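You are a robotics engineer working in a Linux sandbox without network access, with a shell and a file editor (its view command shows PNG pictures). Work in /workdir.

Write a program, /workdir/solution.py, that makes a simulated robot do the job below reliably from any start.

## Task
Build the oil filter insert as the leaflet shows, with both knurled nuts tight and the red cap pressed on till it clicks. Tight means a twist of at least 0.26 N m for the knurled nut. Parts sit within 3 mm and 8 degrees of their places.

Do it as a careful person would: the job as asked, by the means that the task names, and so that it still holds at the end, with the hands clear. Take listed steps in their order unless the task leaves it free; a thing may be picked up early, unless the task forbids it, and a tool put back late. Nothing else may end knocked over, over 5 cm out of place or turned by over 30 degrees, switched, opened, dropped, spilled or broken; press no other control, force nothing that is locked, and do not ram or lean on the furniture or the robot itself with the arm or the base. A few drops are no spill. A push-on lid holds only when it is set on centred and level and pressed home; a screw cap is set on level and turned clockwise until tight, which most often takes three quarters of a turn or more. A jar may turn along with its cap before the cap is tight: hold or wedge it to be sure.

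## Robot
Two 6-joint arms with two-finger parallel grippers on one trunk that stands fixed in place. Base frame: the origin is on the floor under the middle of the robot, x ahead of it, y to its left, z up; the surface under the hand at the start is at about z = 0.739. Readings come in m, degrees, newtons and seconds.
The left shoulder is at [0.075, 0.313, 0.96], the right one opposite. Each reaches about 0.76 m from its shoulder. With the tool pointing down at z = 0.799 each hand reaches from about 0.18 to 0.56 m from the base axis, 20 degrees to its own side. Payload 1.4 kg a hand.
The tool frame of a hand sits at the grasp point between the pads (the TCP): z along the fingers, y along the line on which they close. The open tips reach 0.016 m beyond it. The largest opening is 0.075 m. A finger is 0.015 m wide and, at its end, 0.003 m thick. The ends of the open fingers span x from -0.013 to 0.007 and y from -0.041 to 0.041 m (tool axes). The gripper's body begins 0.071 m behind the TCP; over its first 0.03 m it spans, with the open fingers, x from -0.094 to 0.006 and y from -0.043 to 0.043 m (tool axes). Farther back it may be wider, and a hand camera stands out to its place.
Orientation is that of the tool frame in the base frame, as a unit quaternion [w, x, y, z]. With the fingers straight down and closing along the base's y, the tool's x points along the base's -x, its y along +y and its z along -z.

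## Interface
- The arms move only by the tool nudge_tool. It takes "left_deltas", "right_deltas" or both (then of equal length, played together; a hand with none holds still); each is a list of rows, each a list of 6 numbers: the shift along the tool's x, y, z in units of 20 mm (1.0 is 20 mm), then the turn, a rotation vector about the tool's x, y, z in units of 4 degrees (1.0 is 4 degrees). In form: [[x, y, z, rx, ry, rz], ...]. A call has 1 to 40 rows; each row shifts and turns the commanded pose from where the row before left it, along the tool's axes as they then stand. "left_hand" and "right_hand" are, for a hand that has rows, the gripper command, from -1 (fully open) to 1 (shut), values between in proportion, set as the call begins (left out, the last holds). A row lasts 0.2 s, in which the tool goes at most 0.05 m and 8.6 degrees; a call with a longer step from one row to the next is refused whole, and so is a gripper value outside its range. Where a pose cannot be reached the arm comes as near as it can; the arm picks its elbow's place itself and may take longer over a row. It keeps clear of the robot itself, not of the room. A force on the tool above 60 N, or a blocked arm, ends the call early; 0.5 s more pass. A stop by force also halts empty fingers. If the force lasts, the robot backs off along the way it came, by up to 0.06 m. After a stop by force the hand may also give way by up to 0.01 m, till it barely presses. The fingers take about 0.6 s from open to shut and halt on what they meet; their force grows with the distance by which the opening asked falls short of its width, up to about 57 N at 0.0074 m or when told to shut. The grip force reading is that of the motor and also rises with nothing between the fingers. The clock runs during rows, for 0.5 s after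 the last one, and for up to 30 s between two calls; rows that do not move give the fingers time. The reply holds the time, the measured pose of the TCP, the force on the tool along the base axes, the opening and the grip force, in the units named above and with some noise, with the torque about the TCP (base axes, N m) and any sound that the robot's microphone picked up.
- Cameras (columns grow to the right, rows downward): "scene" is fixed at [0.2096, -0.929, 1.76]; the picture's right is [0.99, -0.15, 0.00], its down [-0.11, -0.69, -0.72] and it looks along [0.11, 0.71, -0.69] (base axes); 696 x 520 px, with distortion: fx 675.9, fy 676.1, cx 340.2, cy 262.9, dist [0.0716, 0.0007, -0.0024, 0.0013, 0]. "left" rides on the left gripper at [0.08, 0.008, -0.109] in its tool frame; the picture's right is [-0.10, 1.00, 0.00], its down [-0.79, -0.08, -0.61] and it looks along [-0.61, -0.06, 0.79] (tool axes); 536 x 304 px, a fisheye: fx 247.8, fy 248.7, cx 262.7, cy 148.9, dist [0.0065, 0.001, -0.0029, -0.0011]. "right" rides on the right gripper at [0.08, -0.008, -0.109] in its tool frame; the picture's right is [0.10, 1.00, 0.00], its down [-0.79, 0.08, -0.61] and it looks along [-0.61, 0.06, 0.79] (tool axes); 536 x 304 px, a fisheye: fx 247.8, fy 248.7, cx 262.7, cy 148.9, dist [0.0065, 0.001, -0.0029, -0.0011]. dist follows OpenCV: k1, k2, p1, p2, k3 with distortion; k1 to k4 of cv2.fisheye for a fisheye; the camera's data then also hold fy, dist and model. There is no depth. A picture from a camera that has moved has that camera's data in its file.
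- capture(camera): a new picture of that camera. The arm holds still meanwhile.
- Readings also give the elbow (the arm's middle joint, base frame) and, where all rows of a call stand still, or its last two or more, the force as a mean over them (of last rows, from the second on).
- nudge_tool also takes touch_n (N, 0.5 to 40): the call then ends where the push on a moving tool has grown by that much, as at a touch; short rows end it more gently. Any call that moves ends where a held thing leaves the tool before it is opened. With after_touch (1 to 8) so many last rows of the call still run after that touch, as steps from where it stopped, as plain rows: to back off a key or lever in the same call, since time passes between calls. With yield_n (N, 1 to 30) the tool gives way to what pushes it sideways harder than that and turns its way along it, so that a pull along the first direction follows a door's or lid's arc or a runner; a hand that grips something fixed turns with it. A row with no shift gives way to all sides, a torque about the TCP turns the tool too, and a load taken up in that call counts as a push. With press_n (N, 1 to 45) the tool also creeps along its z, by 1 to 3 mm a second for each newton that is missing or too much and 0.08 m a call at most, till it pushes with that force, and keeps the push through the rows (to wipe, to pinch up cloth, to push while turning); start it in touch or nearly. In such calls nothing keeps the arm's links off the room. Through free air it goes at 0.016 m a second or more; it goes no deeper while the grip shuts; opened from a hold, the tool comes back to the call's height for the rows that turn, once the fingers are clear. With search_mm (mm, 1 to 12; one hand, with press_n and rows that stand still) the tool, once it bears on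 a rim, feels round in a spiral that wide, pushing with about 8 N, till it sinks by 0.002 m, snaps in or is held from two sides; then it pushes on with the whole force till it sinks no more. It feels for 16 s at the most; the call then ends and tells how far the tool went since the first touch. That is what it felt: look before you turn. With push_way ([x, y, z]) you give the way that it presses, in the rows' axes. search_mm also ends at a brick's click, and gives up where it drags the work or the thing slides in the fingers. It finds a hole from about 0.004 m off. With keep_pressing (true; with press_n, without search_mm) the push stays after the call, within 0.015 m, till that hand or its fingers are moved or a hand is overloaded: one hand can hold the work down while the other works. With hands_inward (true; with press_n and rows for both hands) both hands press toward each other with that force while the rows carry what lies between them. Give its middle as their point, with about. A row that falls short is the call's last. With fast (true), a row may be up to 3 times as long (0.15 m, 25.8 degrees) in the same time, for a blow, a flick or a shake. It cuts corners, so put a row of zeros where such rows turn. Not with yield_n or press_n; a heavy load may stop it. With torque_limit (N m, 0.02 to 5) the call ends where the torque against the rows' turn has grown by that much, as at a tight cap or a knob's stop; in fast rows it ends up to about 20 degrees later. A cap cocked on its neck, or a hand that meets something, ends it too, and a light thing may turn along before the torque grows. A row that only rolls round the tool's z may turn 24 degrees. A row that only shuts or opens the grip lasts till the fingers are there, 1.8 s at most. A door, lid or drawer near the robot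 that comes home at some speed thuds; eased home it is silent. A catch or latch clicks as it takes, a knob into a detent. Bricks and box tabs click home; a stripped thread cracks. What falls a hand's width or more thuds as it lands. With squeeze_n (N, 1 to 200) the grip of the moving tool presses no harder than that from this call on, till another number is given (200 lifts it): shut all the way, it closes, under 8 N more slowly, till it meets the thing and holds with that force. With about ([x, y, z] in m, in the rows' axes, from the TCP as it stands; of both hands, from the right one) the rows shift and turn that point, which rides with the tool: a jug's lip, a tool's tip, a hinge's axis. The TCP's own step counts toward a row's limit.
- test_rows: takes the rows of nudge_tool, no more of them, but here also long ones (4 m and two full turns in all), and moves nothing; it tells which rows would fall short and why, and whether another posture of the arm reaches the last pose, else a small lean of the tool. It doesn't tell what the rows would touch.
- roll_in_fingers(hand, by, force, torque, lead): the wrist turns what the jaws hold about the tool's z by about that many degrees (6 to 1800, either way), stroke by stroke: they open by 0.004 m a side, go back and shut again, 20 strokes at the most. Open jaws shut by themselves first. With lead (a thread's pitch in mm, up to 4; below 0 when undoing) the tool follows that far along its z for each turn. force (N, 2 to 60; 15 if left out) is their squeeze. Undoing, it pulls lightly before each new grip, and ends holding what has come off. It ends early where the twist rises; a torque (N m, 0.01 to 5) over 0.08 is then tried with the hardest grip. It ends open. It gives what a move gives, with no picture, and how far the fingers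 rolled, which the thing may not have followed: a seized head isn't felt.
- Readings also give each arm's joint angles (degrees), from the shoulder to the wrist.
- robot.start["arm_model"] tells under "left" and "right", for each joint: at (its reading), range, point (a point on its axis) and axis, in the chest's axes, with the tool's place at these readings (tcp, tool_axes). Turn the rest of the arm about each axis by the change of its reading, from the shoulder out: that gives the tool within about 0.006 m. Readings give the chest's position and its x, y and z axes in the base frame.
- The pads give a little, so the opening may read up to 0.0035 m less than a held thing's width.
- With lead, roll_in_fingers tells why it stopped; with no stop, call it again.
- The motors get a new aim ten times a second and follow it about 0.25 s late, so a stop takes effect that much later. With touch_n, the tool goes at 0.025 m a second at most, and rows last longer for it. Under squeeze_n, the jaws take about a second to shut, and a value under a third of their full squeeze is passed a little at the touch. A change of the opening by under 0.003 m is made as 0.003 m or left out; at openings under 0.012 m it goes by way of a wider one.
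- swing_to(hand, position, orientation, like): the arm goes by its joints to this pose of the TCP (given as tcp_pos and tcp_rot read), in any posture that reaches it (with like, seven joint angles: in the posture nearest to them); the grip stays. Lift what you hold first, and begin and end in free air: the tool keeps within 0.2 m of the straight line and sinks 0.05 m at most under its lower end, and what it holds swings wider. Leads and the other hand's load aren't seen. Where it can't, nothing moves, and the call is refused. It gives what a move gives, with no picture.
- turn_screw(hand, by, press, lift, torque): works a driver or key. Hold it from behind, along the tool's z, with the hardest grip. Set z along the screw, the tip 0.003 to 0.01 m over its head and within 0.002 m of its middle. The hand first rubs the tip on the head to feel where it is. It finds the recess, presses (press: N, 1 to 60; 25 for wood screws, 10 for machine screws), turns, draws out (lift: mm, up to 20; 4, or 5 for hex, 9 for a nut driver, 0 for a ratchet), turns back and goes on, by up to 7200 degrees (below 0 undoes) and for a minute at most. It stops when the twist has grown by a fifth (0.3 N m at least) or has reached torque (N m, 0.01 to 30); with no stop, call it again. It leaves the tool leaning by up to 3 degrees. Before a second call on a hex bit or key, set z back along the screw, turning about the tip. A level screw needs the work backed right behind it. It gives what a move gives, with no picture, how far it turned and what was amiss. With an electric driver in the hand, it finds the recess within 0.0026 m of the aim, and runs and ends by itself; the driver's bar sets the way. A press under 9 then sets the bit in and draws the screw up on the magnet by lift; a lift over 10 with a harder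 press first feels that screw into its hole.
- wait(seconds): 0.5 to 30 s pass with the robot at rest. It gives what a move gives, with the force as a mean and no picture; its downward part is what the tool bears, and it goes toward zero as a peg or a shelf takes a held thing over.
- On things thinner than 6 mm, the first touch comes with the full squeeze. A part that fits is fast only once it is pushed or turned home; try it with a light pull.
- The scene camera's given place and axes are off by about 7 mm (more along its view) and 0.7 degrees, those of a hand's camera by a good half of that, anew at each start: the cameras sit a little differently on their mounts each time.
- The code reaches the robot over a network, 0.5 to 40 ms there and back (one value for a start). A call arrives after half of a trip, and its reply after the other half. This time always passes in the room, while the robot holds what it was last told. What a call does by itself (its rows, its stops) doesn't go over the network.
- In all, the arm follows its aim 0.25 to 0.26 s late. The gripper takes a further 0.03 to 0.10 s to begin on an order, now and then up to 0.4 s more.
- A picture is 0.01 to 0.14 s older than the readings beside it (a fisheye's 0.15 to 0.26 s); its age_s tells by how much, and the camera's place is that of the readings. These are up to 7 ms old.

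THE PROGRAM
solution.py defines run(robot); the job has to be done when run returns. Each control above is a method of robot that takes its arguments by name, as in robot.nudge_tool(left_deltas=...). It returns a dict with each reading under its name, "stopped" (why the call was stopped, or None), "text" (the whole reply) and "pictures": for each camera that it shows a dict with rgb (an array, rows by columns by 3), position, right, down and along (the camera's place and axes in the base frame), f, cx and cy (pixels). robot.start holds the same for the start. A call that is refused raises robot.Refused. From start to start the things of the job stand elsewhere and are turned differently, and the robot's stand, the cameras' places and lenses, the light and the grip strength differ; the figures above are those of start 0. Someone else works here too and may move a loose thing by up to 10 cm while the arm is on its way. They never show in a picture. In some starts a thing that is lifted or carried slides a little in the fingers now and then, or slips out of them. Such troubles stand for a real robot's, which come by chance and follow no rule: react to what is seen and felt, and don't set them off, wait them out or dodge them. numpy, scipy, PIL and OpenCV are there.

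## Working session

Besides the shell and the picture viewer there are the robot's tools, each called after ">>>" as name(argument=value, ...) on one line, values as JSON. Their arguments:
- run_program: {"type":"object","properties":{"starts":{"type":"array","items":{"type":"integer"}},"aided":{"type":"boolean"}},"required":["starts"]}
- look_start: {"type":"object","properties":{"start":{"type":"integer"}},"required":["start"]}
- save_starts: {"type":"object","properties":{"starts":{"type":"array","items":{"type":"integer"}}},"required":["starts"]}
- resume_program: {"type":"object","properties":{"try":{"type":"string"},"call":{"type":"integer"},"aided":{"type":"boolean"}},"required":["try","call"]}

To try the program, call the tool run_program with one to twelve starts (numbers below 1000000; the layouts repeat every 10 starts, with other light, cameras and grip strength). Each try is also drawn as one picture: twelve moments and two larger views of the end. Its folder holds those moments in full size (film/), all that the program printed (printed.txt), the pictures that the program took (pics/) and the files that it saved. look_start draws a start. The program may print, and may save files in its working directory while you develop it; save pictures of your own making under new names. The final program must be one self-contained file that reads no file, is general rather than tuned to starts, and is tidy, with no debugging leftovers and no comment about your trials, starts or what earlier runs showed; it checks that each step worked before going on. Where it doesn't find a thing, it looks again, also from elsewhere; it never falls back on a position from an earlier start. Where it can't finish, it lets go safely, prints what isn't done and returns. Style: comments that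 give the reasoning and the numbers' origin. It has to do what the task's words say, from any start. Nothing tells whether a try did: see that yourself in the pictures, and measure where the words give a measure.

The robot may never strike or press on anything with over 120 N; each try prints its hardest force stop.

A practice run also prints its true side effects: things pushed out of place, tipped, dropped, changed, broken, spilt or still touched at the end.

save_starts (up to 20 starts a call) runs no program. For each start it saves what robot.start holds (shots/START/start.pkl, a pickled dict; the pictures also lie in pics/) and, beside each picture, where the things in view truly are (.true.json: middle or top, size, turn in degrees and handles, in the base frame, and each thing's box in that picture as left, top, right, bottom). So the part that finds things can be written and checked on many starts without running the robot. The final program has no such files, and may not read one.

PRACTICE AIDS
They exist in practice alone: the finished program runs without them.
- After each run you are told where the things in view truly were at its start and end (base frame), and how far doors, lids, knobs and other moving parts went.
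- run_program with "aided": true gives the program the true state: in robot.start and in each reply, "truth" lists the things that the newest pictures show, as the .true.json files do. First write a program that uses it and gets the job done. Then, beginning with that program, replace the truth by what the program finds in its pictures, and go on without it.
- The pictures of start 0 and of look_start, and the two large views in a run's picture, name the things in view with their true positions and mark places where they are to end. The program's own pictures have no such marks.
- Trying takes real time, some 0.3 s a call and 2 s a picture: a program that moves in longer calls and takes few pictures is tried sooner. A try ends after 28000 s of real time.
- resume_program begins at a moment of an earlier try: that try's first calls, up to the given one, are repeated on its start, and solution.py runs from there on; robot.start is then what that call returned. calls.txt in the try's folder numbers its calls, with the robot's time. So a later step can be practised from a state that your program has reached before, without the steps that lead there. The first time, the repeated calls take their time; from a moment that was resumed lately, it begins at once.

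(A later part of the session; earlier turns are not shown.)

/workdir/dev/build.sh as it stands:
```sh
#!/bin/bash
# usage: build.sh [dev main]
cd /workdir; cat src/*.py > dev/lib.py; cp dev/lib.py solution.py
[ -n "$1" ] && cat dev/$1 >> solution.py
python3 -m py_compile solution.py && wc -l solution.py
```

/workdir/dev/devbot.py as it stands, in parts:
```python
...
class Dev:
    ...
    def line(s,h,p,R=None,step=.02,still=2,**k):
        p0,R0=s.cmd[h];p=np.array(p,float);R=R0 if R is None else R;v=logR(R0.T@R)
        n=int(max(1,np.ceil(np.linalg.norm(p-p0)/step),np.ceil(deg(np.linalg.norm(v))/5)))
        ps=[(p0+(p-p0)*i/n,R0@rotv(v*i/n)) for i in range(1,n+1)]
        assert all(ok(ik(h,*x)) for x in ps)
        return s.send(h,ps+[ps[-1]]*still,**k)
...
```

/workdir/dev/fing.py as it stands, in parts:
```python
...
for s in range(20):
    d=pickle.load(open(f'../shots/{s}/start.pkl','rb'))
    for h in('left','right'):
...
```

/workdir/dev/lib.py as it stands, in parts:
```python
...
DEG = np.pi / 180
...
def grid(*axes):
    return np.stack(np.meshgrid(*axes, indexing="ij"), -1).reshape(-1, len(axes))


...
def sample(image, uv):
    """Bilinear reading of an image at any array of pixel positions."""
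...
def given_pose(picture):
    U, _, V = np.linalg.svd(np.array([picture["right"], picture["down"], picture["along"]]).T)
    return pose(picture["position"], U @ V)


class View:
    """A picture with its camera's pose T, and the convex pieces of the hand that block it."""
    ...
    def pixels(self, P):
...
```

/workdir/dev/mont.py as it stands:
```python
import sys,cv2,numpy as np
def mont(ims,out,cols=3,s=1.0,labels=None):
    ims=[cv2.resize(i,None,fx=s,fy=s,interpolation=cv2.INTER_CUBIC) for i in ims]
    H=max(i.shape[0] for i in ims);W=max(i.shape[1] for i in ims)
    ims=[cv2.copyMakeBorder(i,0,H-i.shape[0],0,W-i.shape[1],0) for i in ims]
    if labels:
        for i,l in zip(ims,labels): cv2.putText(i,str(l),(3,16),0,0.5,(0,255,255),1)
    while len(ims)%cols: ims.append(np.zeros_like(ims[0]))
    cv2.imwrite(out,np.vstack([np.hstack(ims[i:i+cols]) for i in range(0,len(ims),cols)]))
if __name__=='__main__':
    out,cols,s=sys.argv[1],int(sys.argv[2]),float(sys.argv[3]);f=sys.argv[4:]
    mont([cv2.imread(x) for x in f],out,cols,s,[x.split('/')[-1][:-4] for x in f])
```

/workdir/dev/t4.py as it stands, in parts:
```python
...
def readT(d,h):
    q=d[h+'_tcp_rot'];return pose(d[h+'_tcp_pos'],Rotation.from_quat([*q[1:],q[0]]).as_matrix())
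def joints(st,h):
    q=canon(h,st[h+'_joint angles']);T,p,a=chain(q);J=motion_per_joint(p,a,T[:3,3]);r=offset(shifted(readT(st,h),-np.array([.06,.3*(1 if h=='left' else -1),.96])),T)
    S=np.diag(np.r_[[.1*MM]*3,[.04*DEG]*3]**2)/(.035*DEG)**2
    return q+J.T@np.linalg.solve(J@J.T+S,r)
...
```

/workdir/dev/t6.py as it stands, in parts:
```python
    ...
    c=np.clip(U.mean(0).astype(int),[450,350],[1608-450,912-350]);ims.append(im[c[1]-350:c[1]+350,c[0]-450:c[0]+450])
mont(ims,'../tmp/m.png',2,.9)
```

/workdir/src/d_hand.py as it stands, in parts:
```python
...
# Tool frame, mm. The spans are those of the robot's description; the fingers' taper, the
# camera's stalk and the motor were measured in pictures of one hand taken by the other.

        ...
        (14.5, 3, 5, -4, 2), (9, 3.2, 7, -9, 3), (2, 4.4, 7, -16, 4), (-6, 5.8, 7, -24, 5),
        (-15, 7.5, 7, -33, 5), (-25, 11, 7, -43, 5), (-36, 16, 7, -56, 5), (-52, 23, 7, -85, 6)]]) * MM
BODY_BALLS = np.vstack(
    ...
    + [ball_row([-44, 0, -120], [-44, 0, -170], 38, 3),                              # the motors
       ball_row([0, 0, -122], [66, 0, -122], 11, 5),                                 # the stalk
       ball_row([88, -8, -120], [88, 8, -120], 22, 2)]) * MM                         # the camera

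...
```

View /workdir/tmp/m.png

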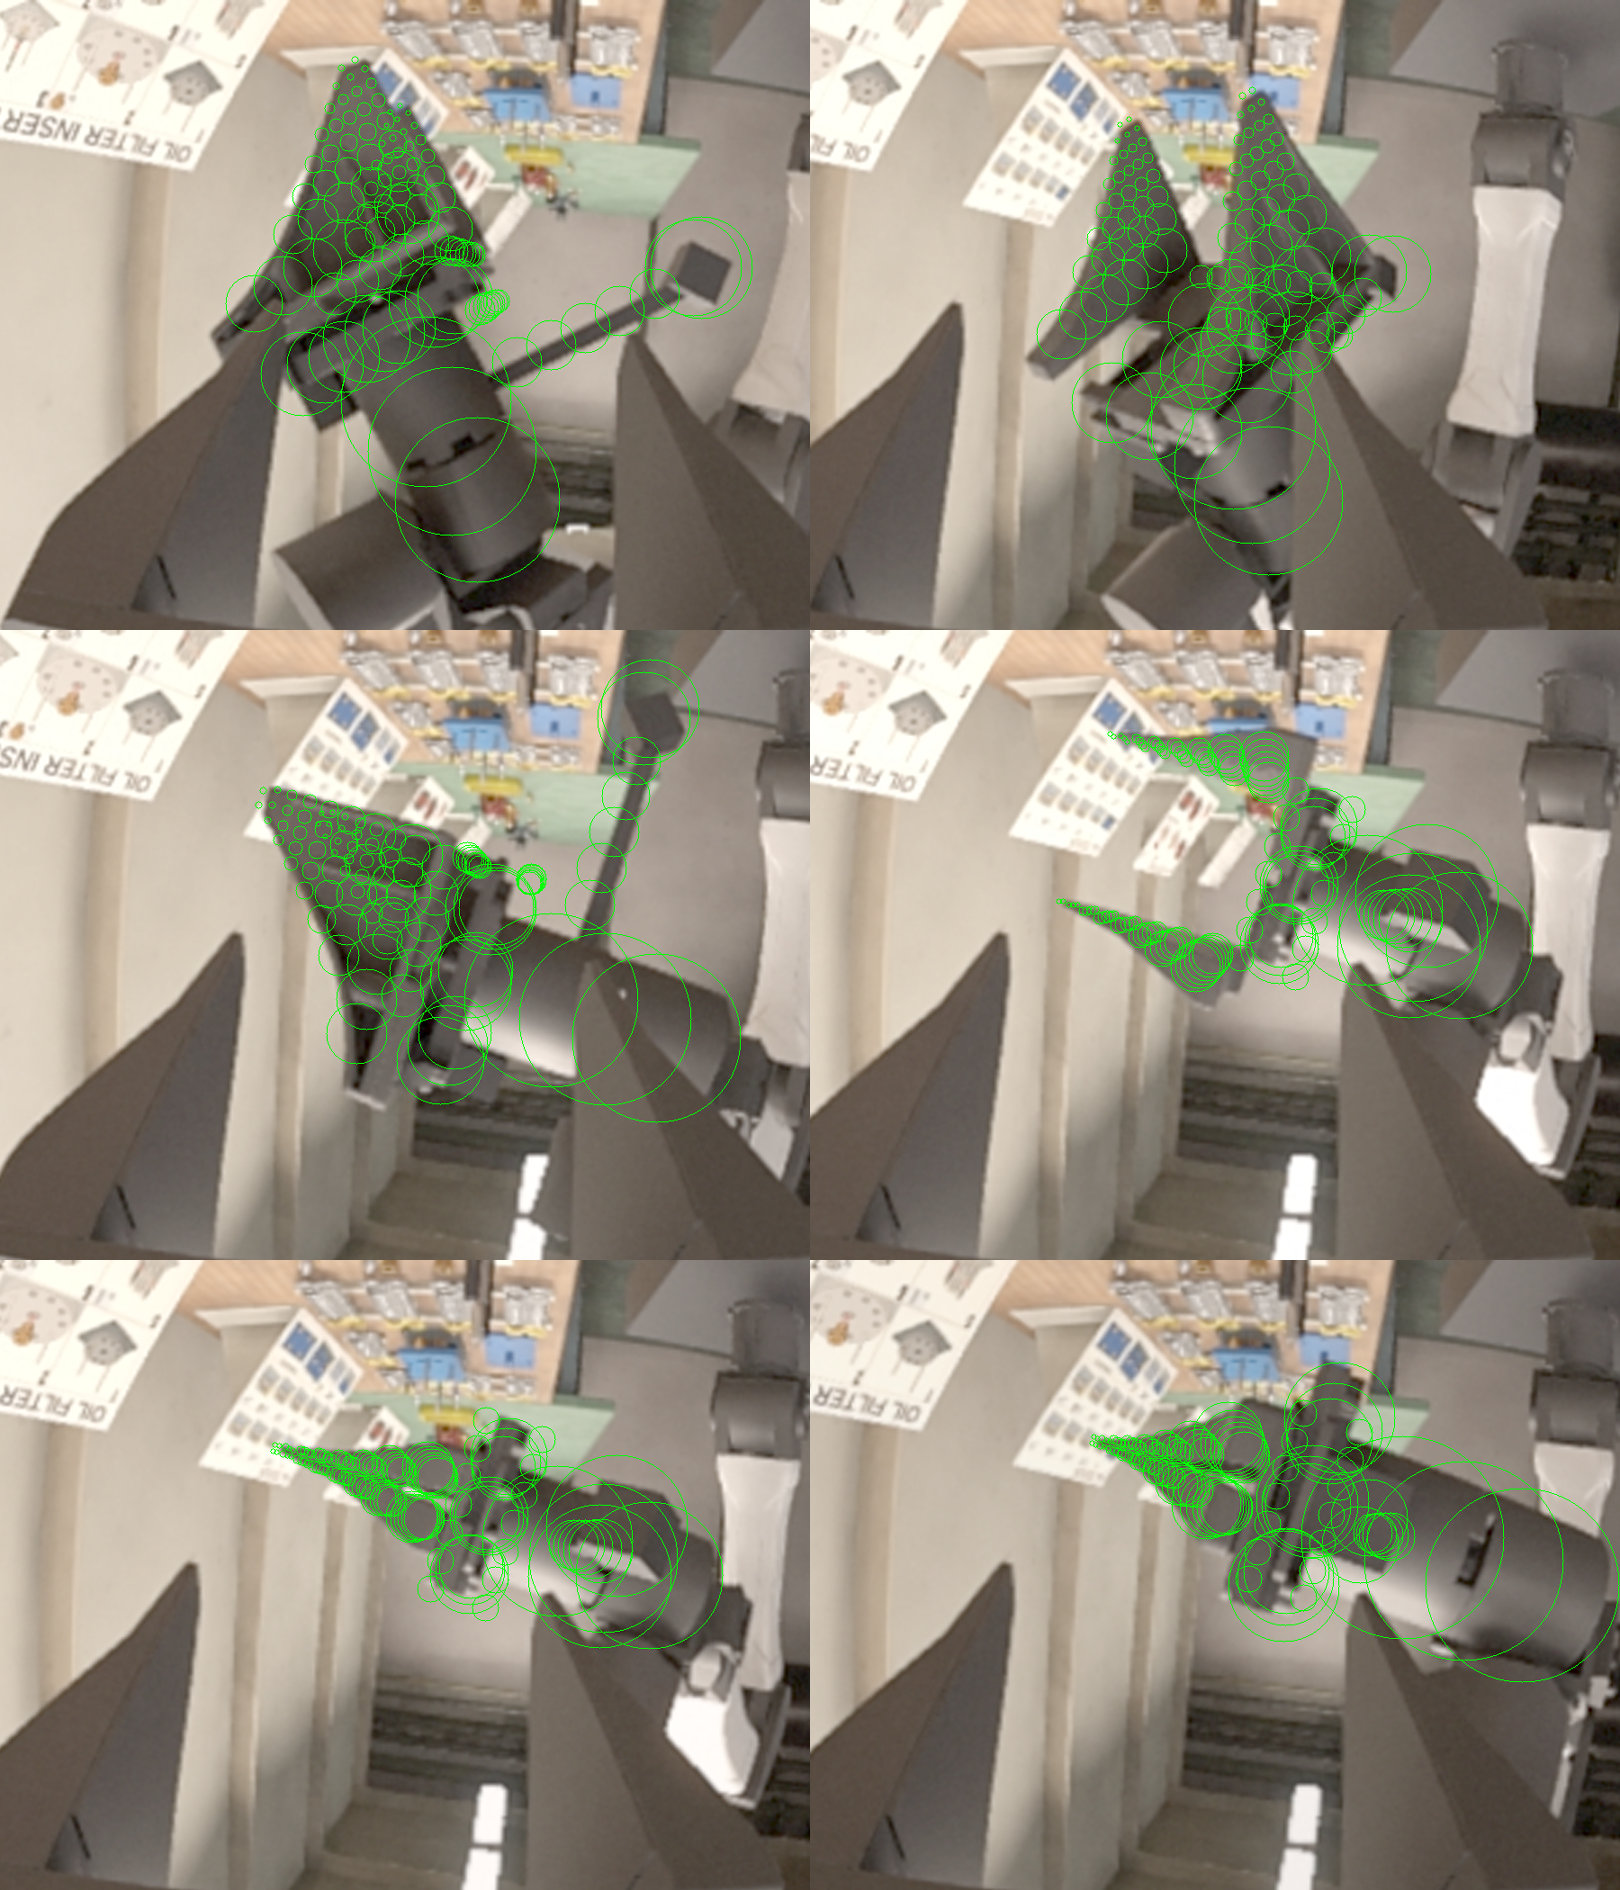

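```bash
cd /workdir; sed -i 's/(-52, 23, 7, -85, 6)/(-52, 23, 7, -95, 7)/; s/ball_row(\[88, -8, -120\], \[88, 8, -120\], 22, 2)/ball_row([88, -9, -120], [88, 9, -120], 17, 3)/; s/ball_row(\[0, 0, -122\], \[66, 0, -122\], 11, 5)/ball_row([0, 0, -122], [66, 0, -122], 10, 6)/' src/d_hand.py; dev/build.sh; cd dev; cat > t7.py <<'E'
exec(open('t4.py').read().split('OUT={}')[0])
from mont import mont
ims=[]
for s in range(20):
    d=pickle.load(open(f'../shots/{s}/start.pkl','rb'))
    if s<20: print(s,[ (np.round(d[h+'_tcp_pos'],2).tolist(),np.round(joints(d,h)/DEG).tolist()) for h in('left','right')])
    if s>=10: continue
    v=View(d['pictures']['scene'],given_pose(d['pictures']['scene']))
    G=grid(np.arange(.95,-.25,-.003),np.arange(.8,-.7,-.003),[.89 if s<0 else .74]).reshape(400,500,3)
    im=sample(d['pictures']['scene']['rgb'],v.pixels(G))[...,::-1].copy()
    for x in np.arange(0,.95,.2): cv2.line(im,(0,int((.95-x)/.003)),(499,int((.95-x)/.003)),(0,255,255));cv2.putText(im,'%.1f'%x,(0,int((.95-x)/.003)),0,.4,(0,255,255))
    ims.append(im)
mont(ims,'../tmp/m.png',4,1,list(range(10)))
E
python3 t7.py
```

```text
610 solution.py
0 [([0.24, 0.48, 1.03], [39.0, 4.0, 90.0, 86.0, 89.0, 39.0]), ([0.4, -0.3, 0.88], [0.0, 27.0, 93.0, 60.0, 90.0, -0.0])]
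1 [([0.25, 0.48, 1.02], [38.0, 5.0, 89.0, 85.0, 89.0, 38.0]), ([0.28, -0.45, 1.02], [-29.0, 6.0, 89.0, 85.0, 91.0, -29.0])]
2 [([0.24, 0.49, 1.03], [40.0, 4.0, 90.0, 85.0, 90.0, 40.0]), ([0.28, -0.44, 1.02], [-27.0, 6.0, 89.0, 85.0, 91.0, -27.0])]
3 [([0.21, 0.51, 1.02], [46.0, 3.0, 92.0, 85.0, 90.0, 46.0]), ([0.4, -0.3, 0.88], [0.0, 27.0, 93.0, 60.0, 90.0, -0.0])]
4 [([0.31, 0.3, 1.03], [0.0, 5.0, 89.0, 86.0, 90.0, 0.0]), ([0.25, -0.11, 1.03], [39.0, 8.0, 86.0, 87.0, 90.0, 39.0])]
5 [([0.24, 0.49, 1.03], [39.0, 5.0, 89.0, 86.0, 89.0, 39.0]), ([0.4, -0.3, 0.88], [-0.0, 27.0, 93.0, 60.0, 90.0, -0.0])]
6 [([0.25, 0.48, 1.03], [36.0, 5.0, 88.0, 86.0, 89.0, 36.0]), ([0.4, -0.3, 0.88], [0.0, 27.0, 93.0, 60.0, 90.0, -0.0])]
7 [([0.23, 0.5, 1.03], [42.0, 4.0, 88.0, 87.0, 89.0, 42.0]), ([0.4, -0.3, 0.88], [-0.0, 27.0, 93.0, 60.0, 90.0, -0.0])]
8 [([0.25, 0.47, 1.03], [36.0, 4.0, 89.0, 86.0, 89.0, 36.0]), ([0.4, -0.3, 0.88], [0.0, 27.0, 93.0, 60.0, 90.0, -0.0])]
9 [([0.26, 0.47, 1.03], [34.0, 5.0, 88.0, 86.0, 89.0, 34.0]), ([0.4, -0.3, 0.88], [0.0, 27.0, 93.0, 60.0, 90.0, -0.0])]
10 [([0.29, 0.16, 1.03], [-27.0, 9.0, 83.0, 88.0, 90.0, -27.0]), ([0.4, -0.3, 0.88], [-0.0, 27.0, 93.0, 60.0, 90.0, -0.0])]
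11 [([0.25, 0.48, 1.02], [38.0, 5.0, 89.0, 85.0, 89.0, 37.0]), ([0.27, -0.45, 1.02], [-29.0, 6.0, 89.0, 85.0, 91.0, -29.0])]
12 [([0.23, 0.49, 1.02], [40.0, 4.0, 91.0, 85.0, 89.0, 40.0]), ([0.4, -0.3, 0.88], [0.0, 27.0, 93.0, 60.0, 90.0, -0.0])]
13 [([0.31, 0.24, 1.02], [-11.0, 7.0, 88.0, 85.0, 90.0, -11.0]), ([0.4, -0.3, 0.88], [0.0, 27.0, 93.0, 60.0, 89.0, -0.0])]
14 [([0.27, 0.45, 1.02], [30.0, 6.0, 89.0, 85.0, 89.0, 29.0]), ([0.3, -0.15, 1.03], [28.0, 11.0, 82.0, 87.0, 90.0, 28.0])]
15 [([0.28, 0.18, 1.03], [-24.0, 4.0, 89.0, 86.0, 90.0, -24.0]), ([0.28, -0.44, 1.03], [-27.0, 6.0, 88.0, 86.0, 91.0, -27.0])]
16 [([0.25, 0.48, 1.03], [36.0, 5.0, 88.0, 86.0, 89.0, 36.0]), ([0.27, -0.45, 1.03], [-30.0, 5.0, 88.0, 86.0, 91.0, -30.0])]
17 [([0.31, 0.25, 1.03], [-10.0, 6.0, 86.0, 88.0, 90.0, -10.0]), ([0.4, -0.3, 0.88], [0.0, 27.0, 93.0, 60.0, 90.0, -0.0])]
18 [([0.25, 0.48, 1.03], [36.0, 5.0, 88.0, 86.0, 89.0, 36.0]), ([0.27, -0.45, 1.02], [-30.0, 5.0, 89.0, 85.0, 91.0, -30.0])]
19 [([0.26, 0.47, 1.03], [34.0, 5.0, 88.0, 87.0, 89.0, 34.0]), ([0.26, -0.46, 1.03], [-32.0, 5.0, 88.0, 86.0, 91.0, -32.0])]
```

View /workdir/tmp/m.png

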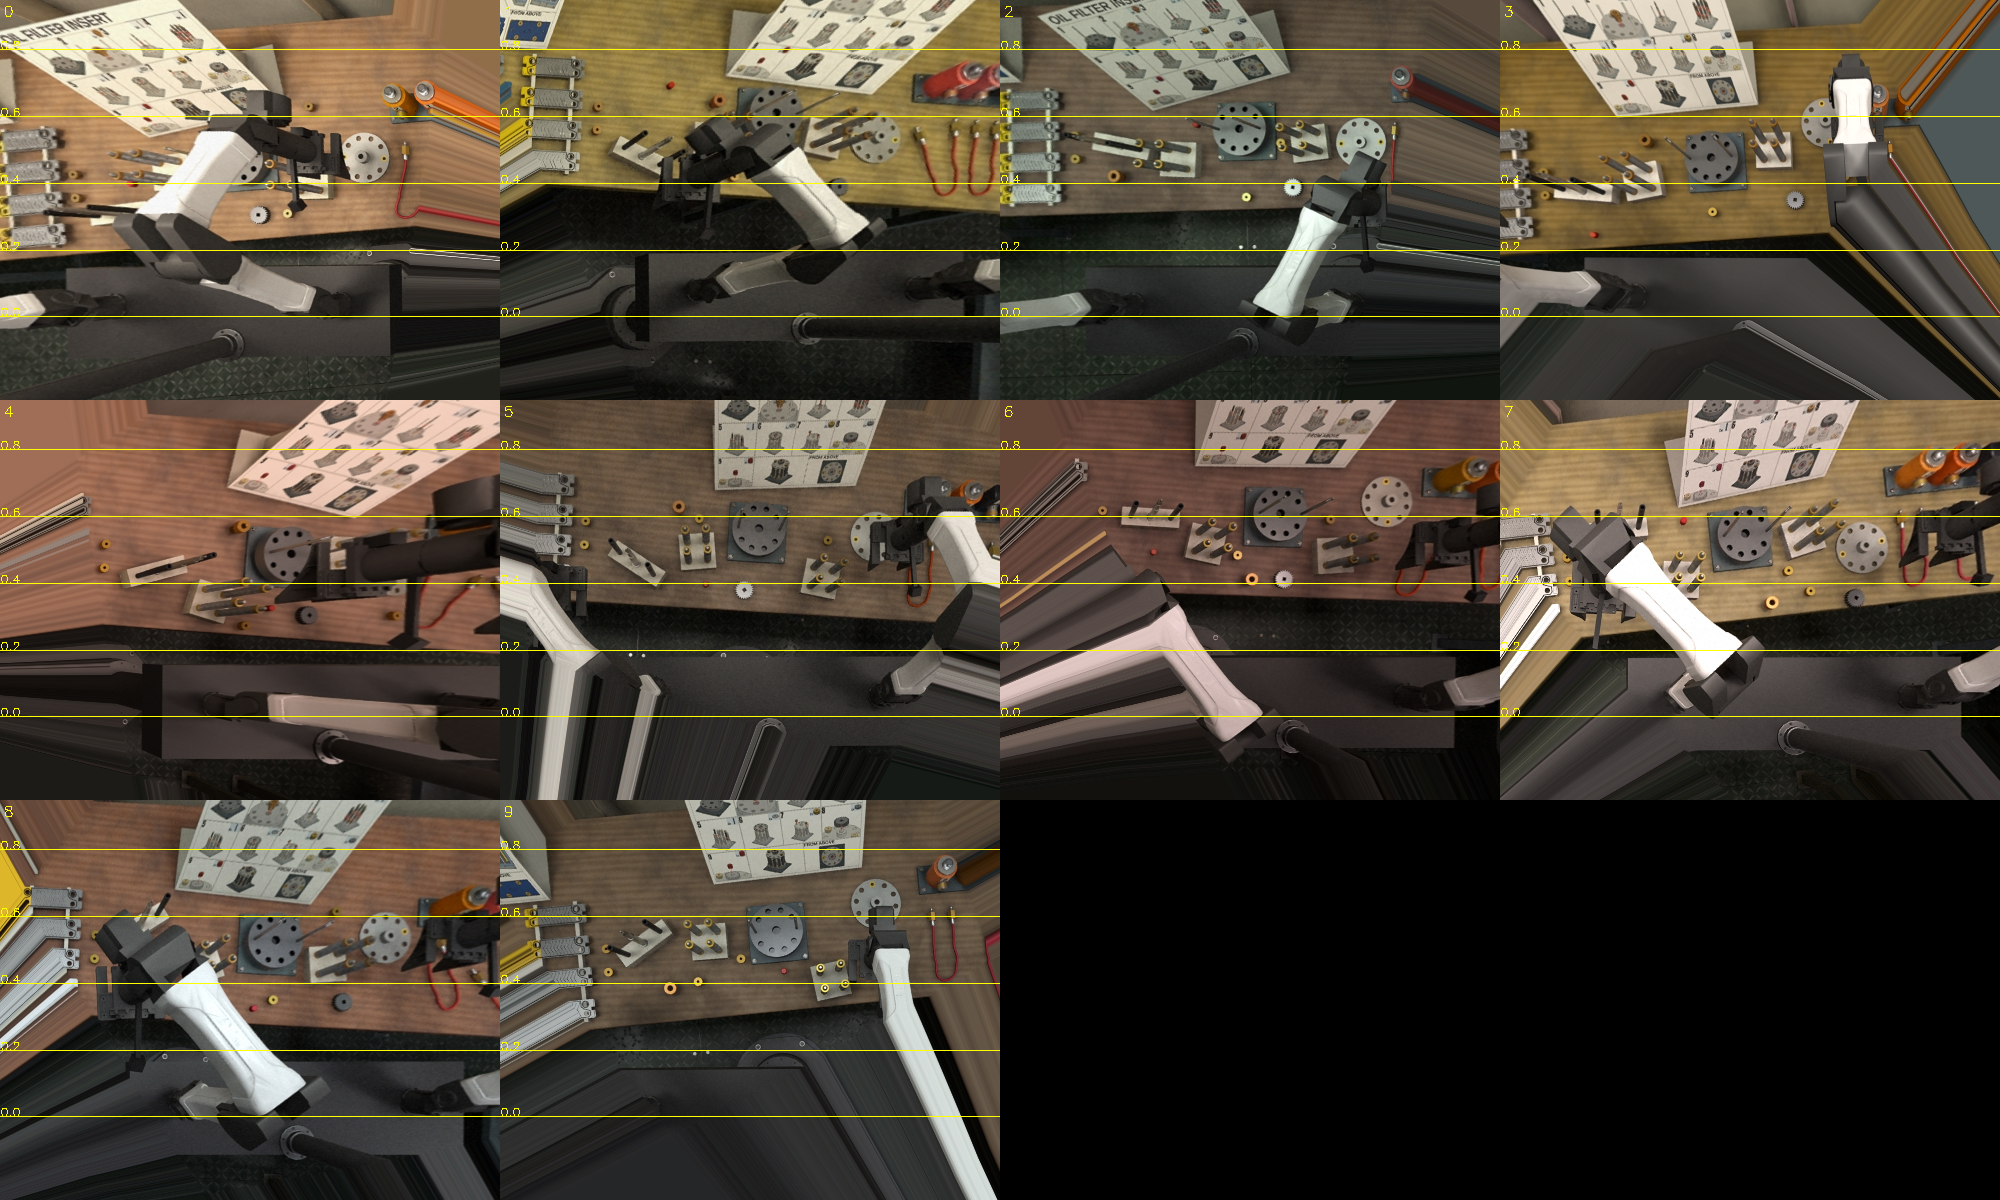

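```bash
cd /workdir/dev; cat > t7.py <<'E'
exec(open('t4.py').read().split('OUT={}')[0])
from mont import mont
ims=[]
for z in (.77,.83,.89):
  for s in (0,1,4,7):
    d=pickle.load(open(f'../shots/{s}/start.pkl','rb'))
    v=View(d['pictures']['scene'],given_pose(d['pictures']['scene']))
    G=grid(.35-np.arange(200)*.003,.6-np.arange(400)*.003,[z]).reshape(200,400,3)
    im=sample(d['pictures']['scene']['rgb'],v.pixels(G))[...,::-1];im=((im/255.)**.5*255).astype(np.uint8).copy()
    for x in np.arange(-.2,.35,.1): cv2.line(im,(0,int((.35-x)/.003)),(399,int((.35-x)/.003)),(0,255,255));cv2.putText(im,'%.1f'%x,(0,int((.35-x)/.003)),0,.4,(0,255,255))
    for y in (-.45,-.3,.3,.45): cv2.line(im,(int((.6-y)/.003),0),(int((.6-y)/.003),200),(0,255,255))
    ims.append(im)
mont(ims,'../tmp/m.png',4,1)
E
python3 t7.py
```

```text
(no output)
```

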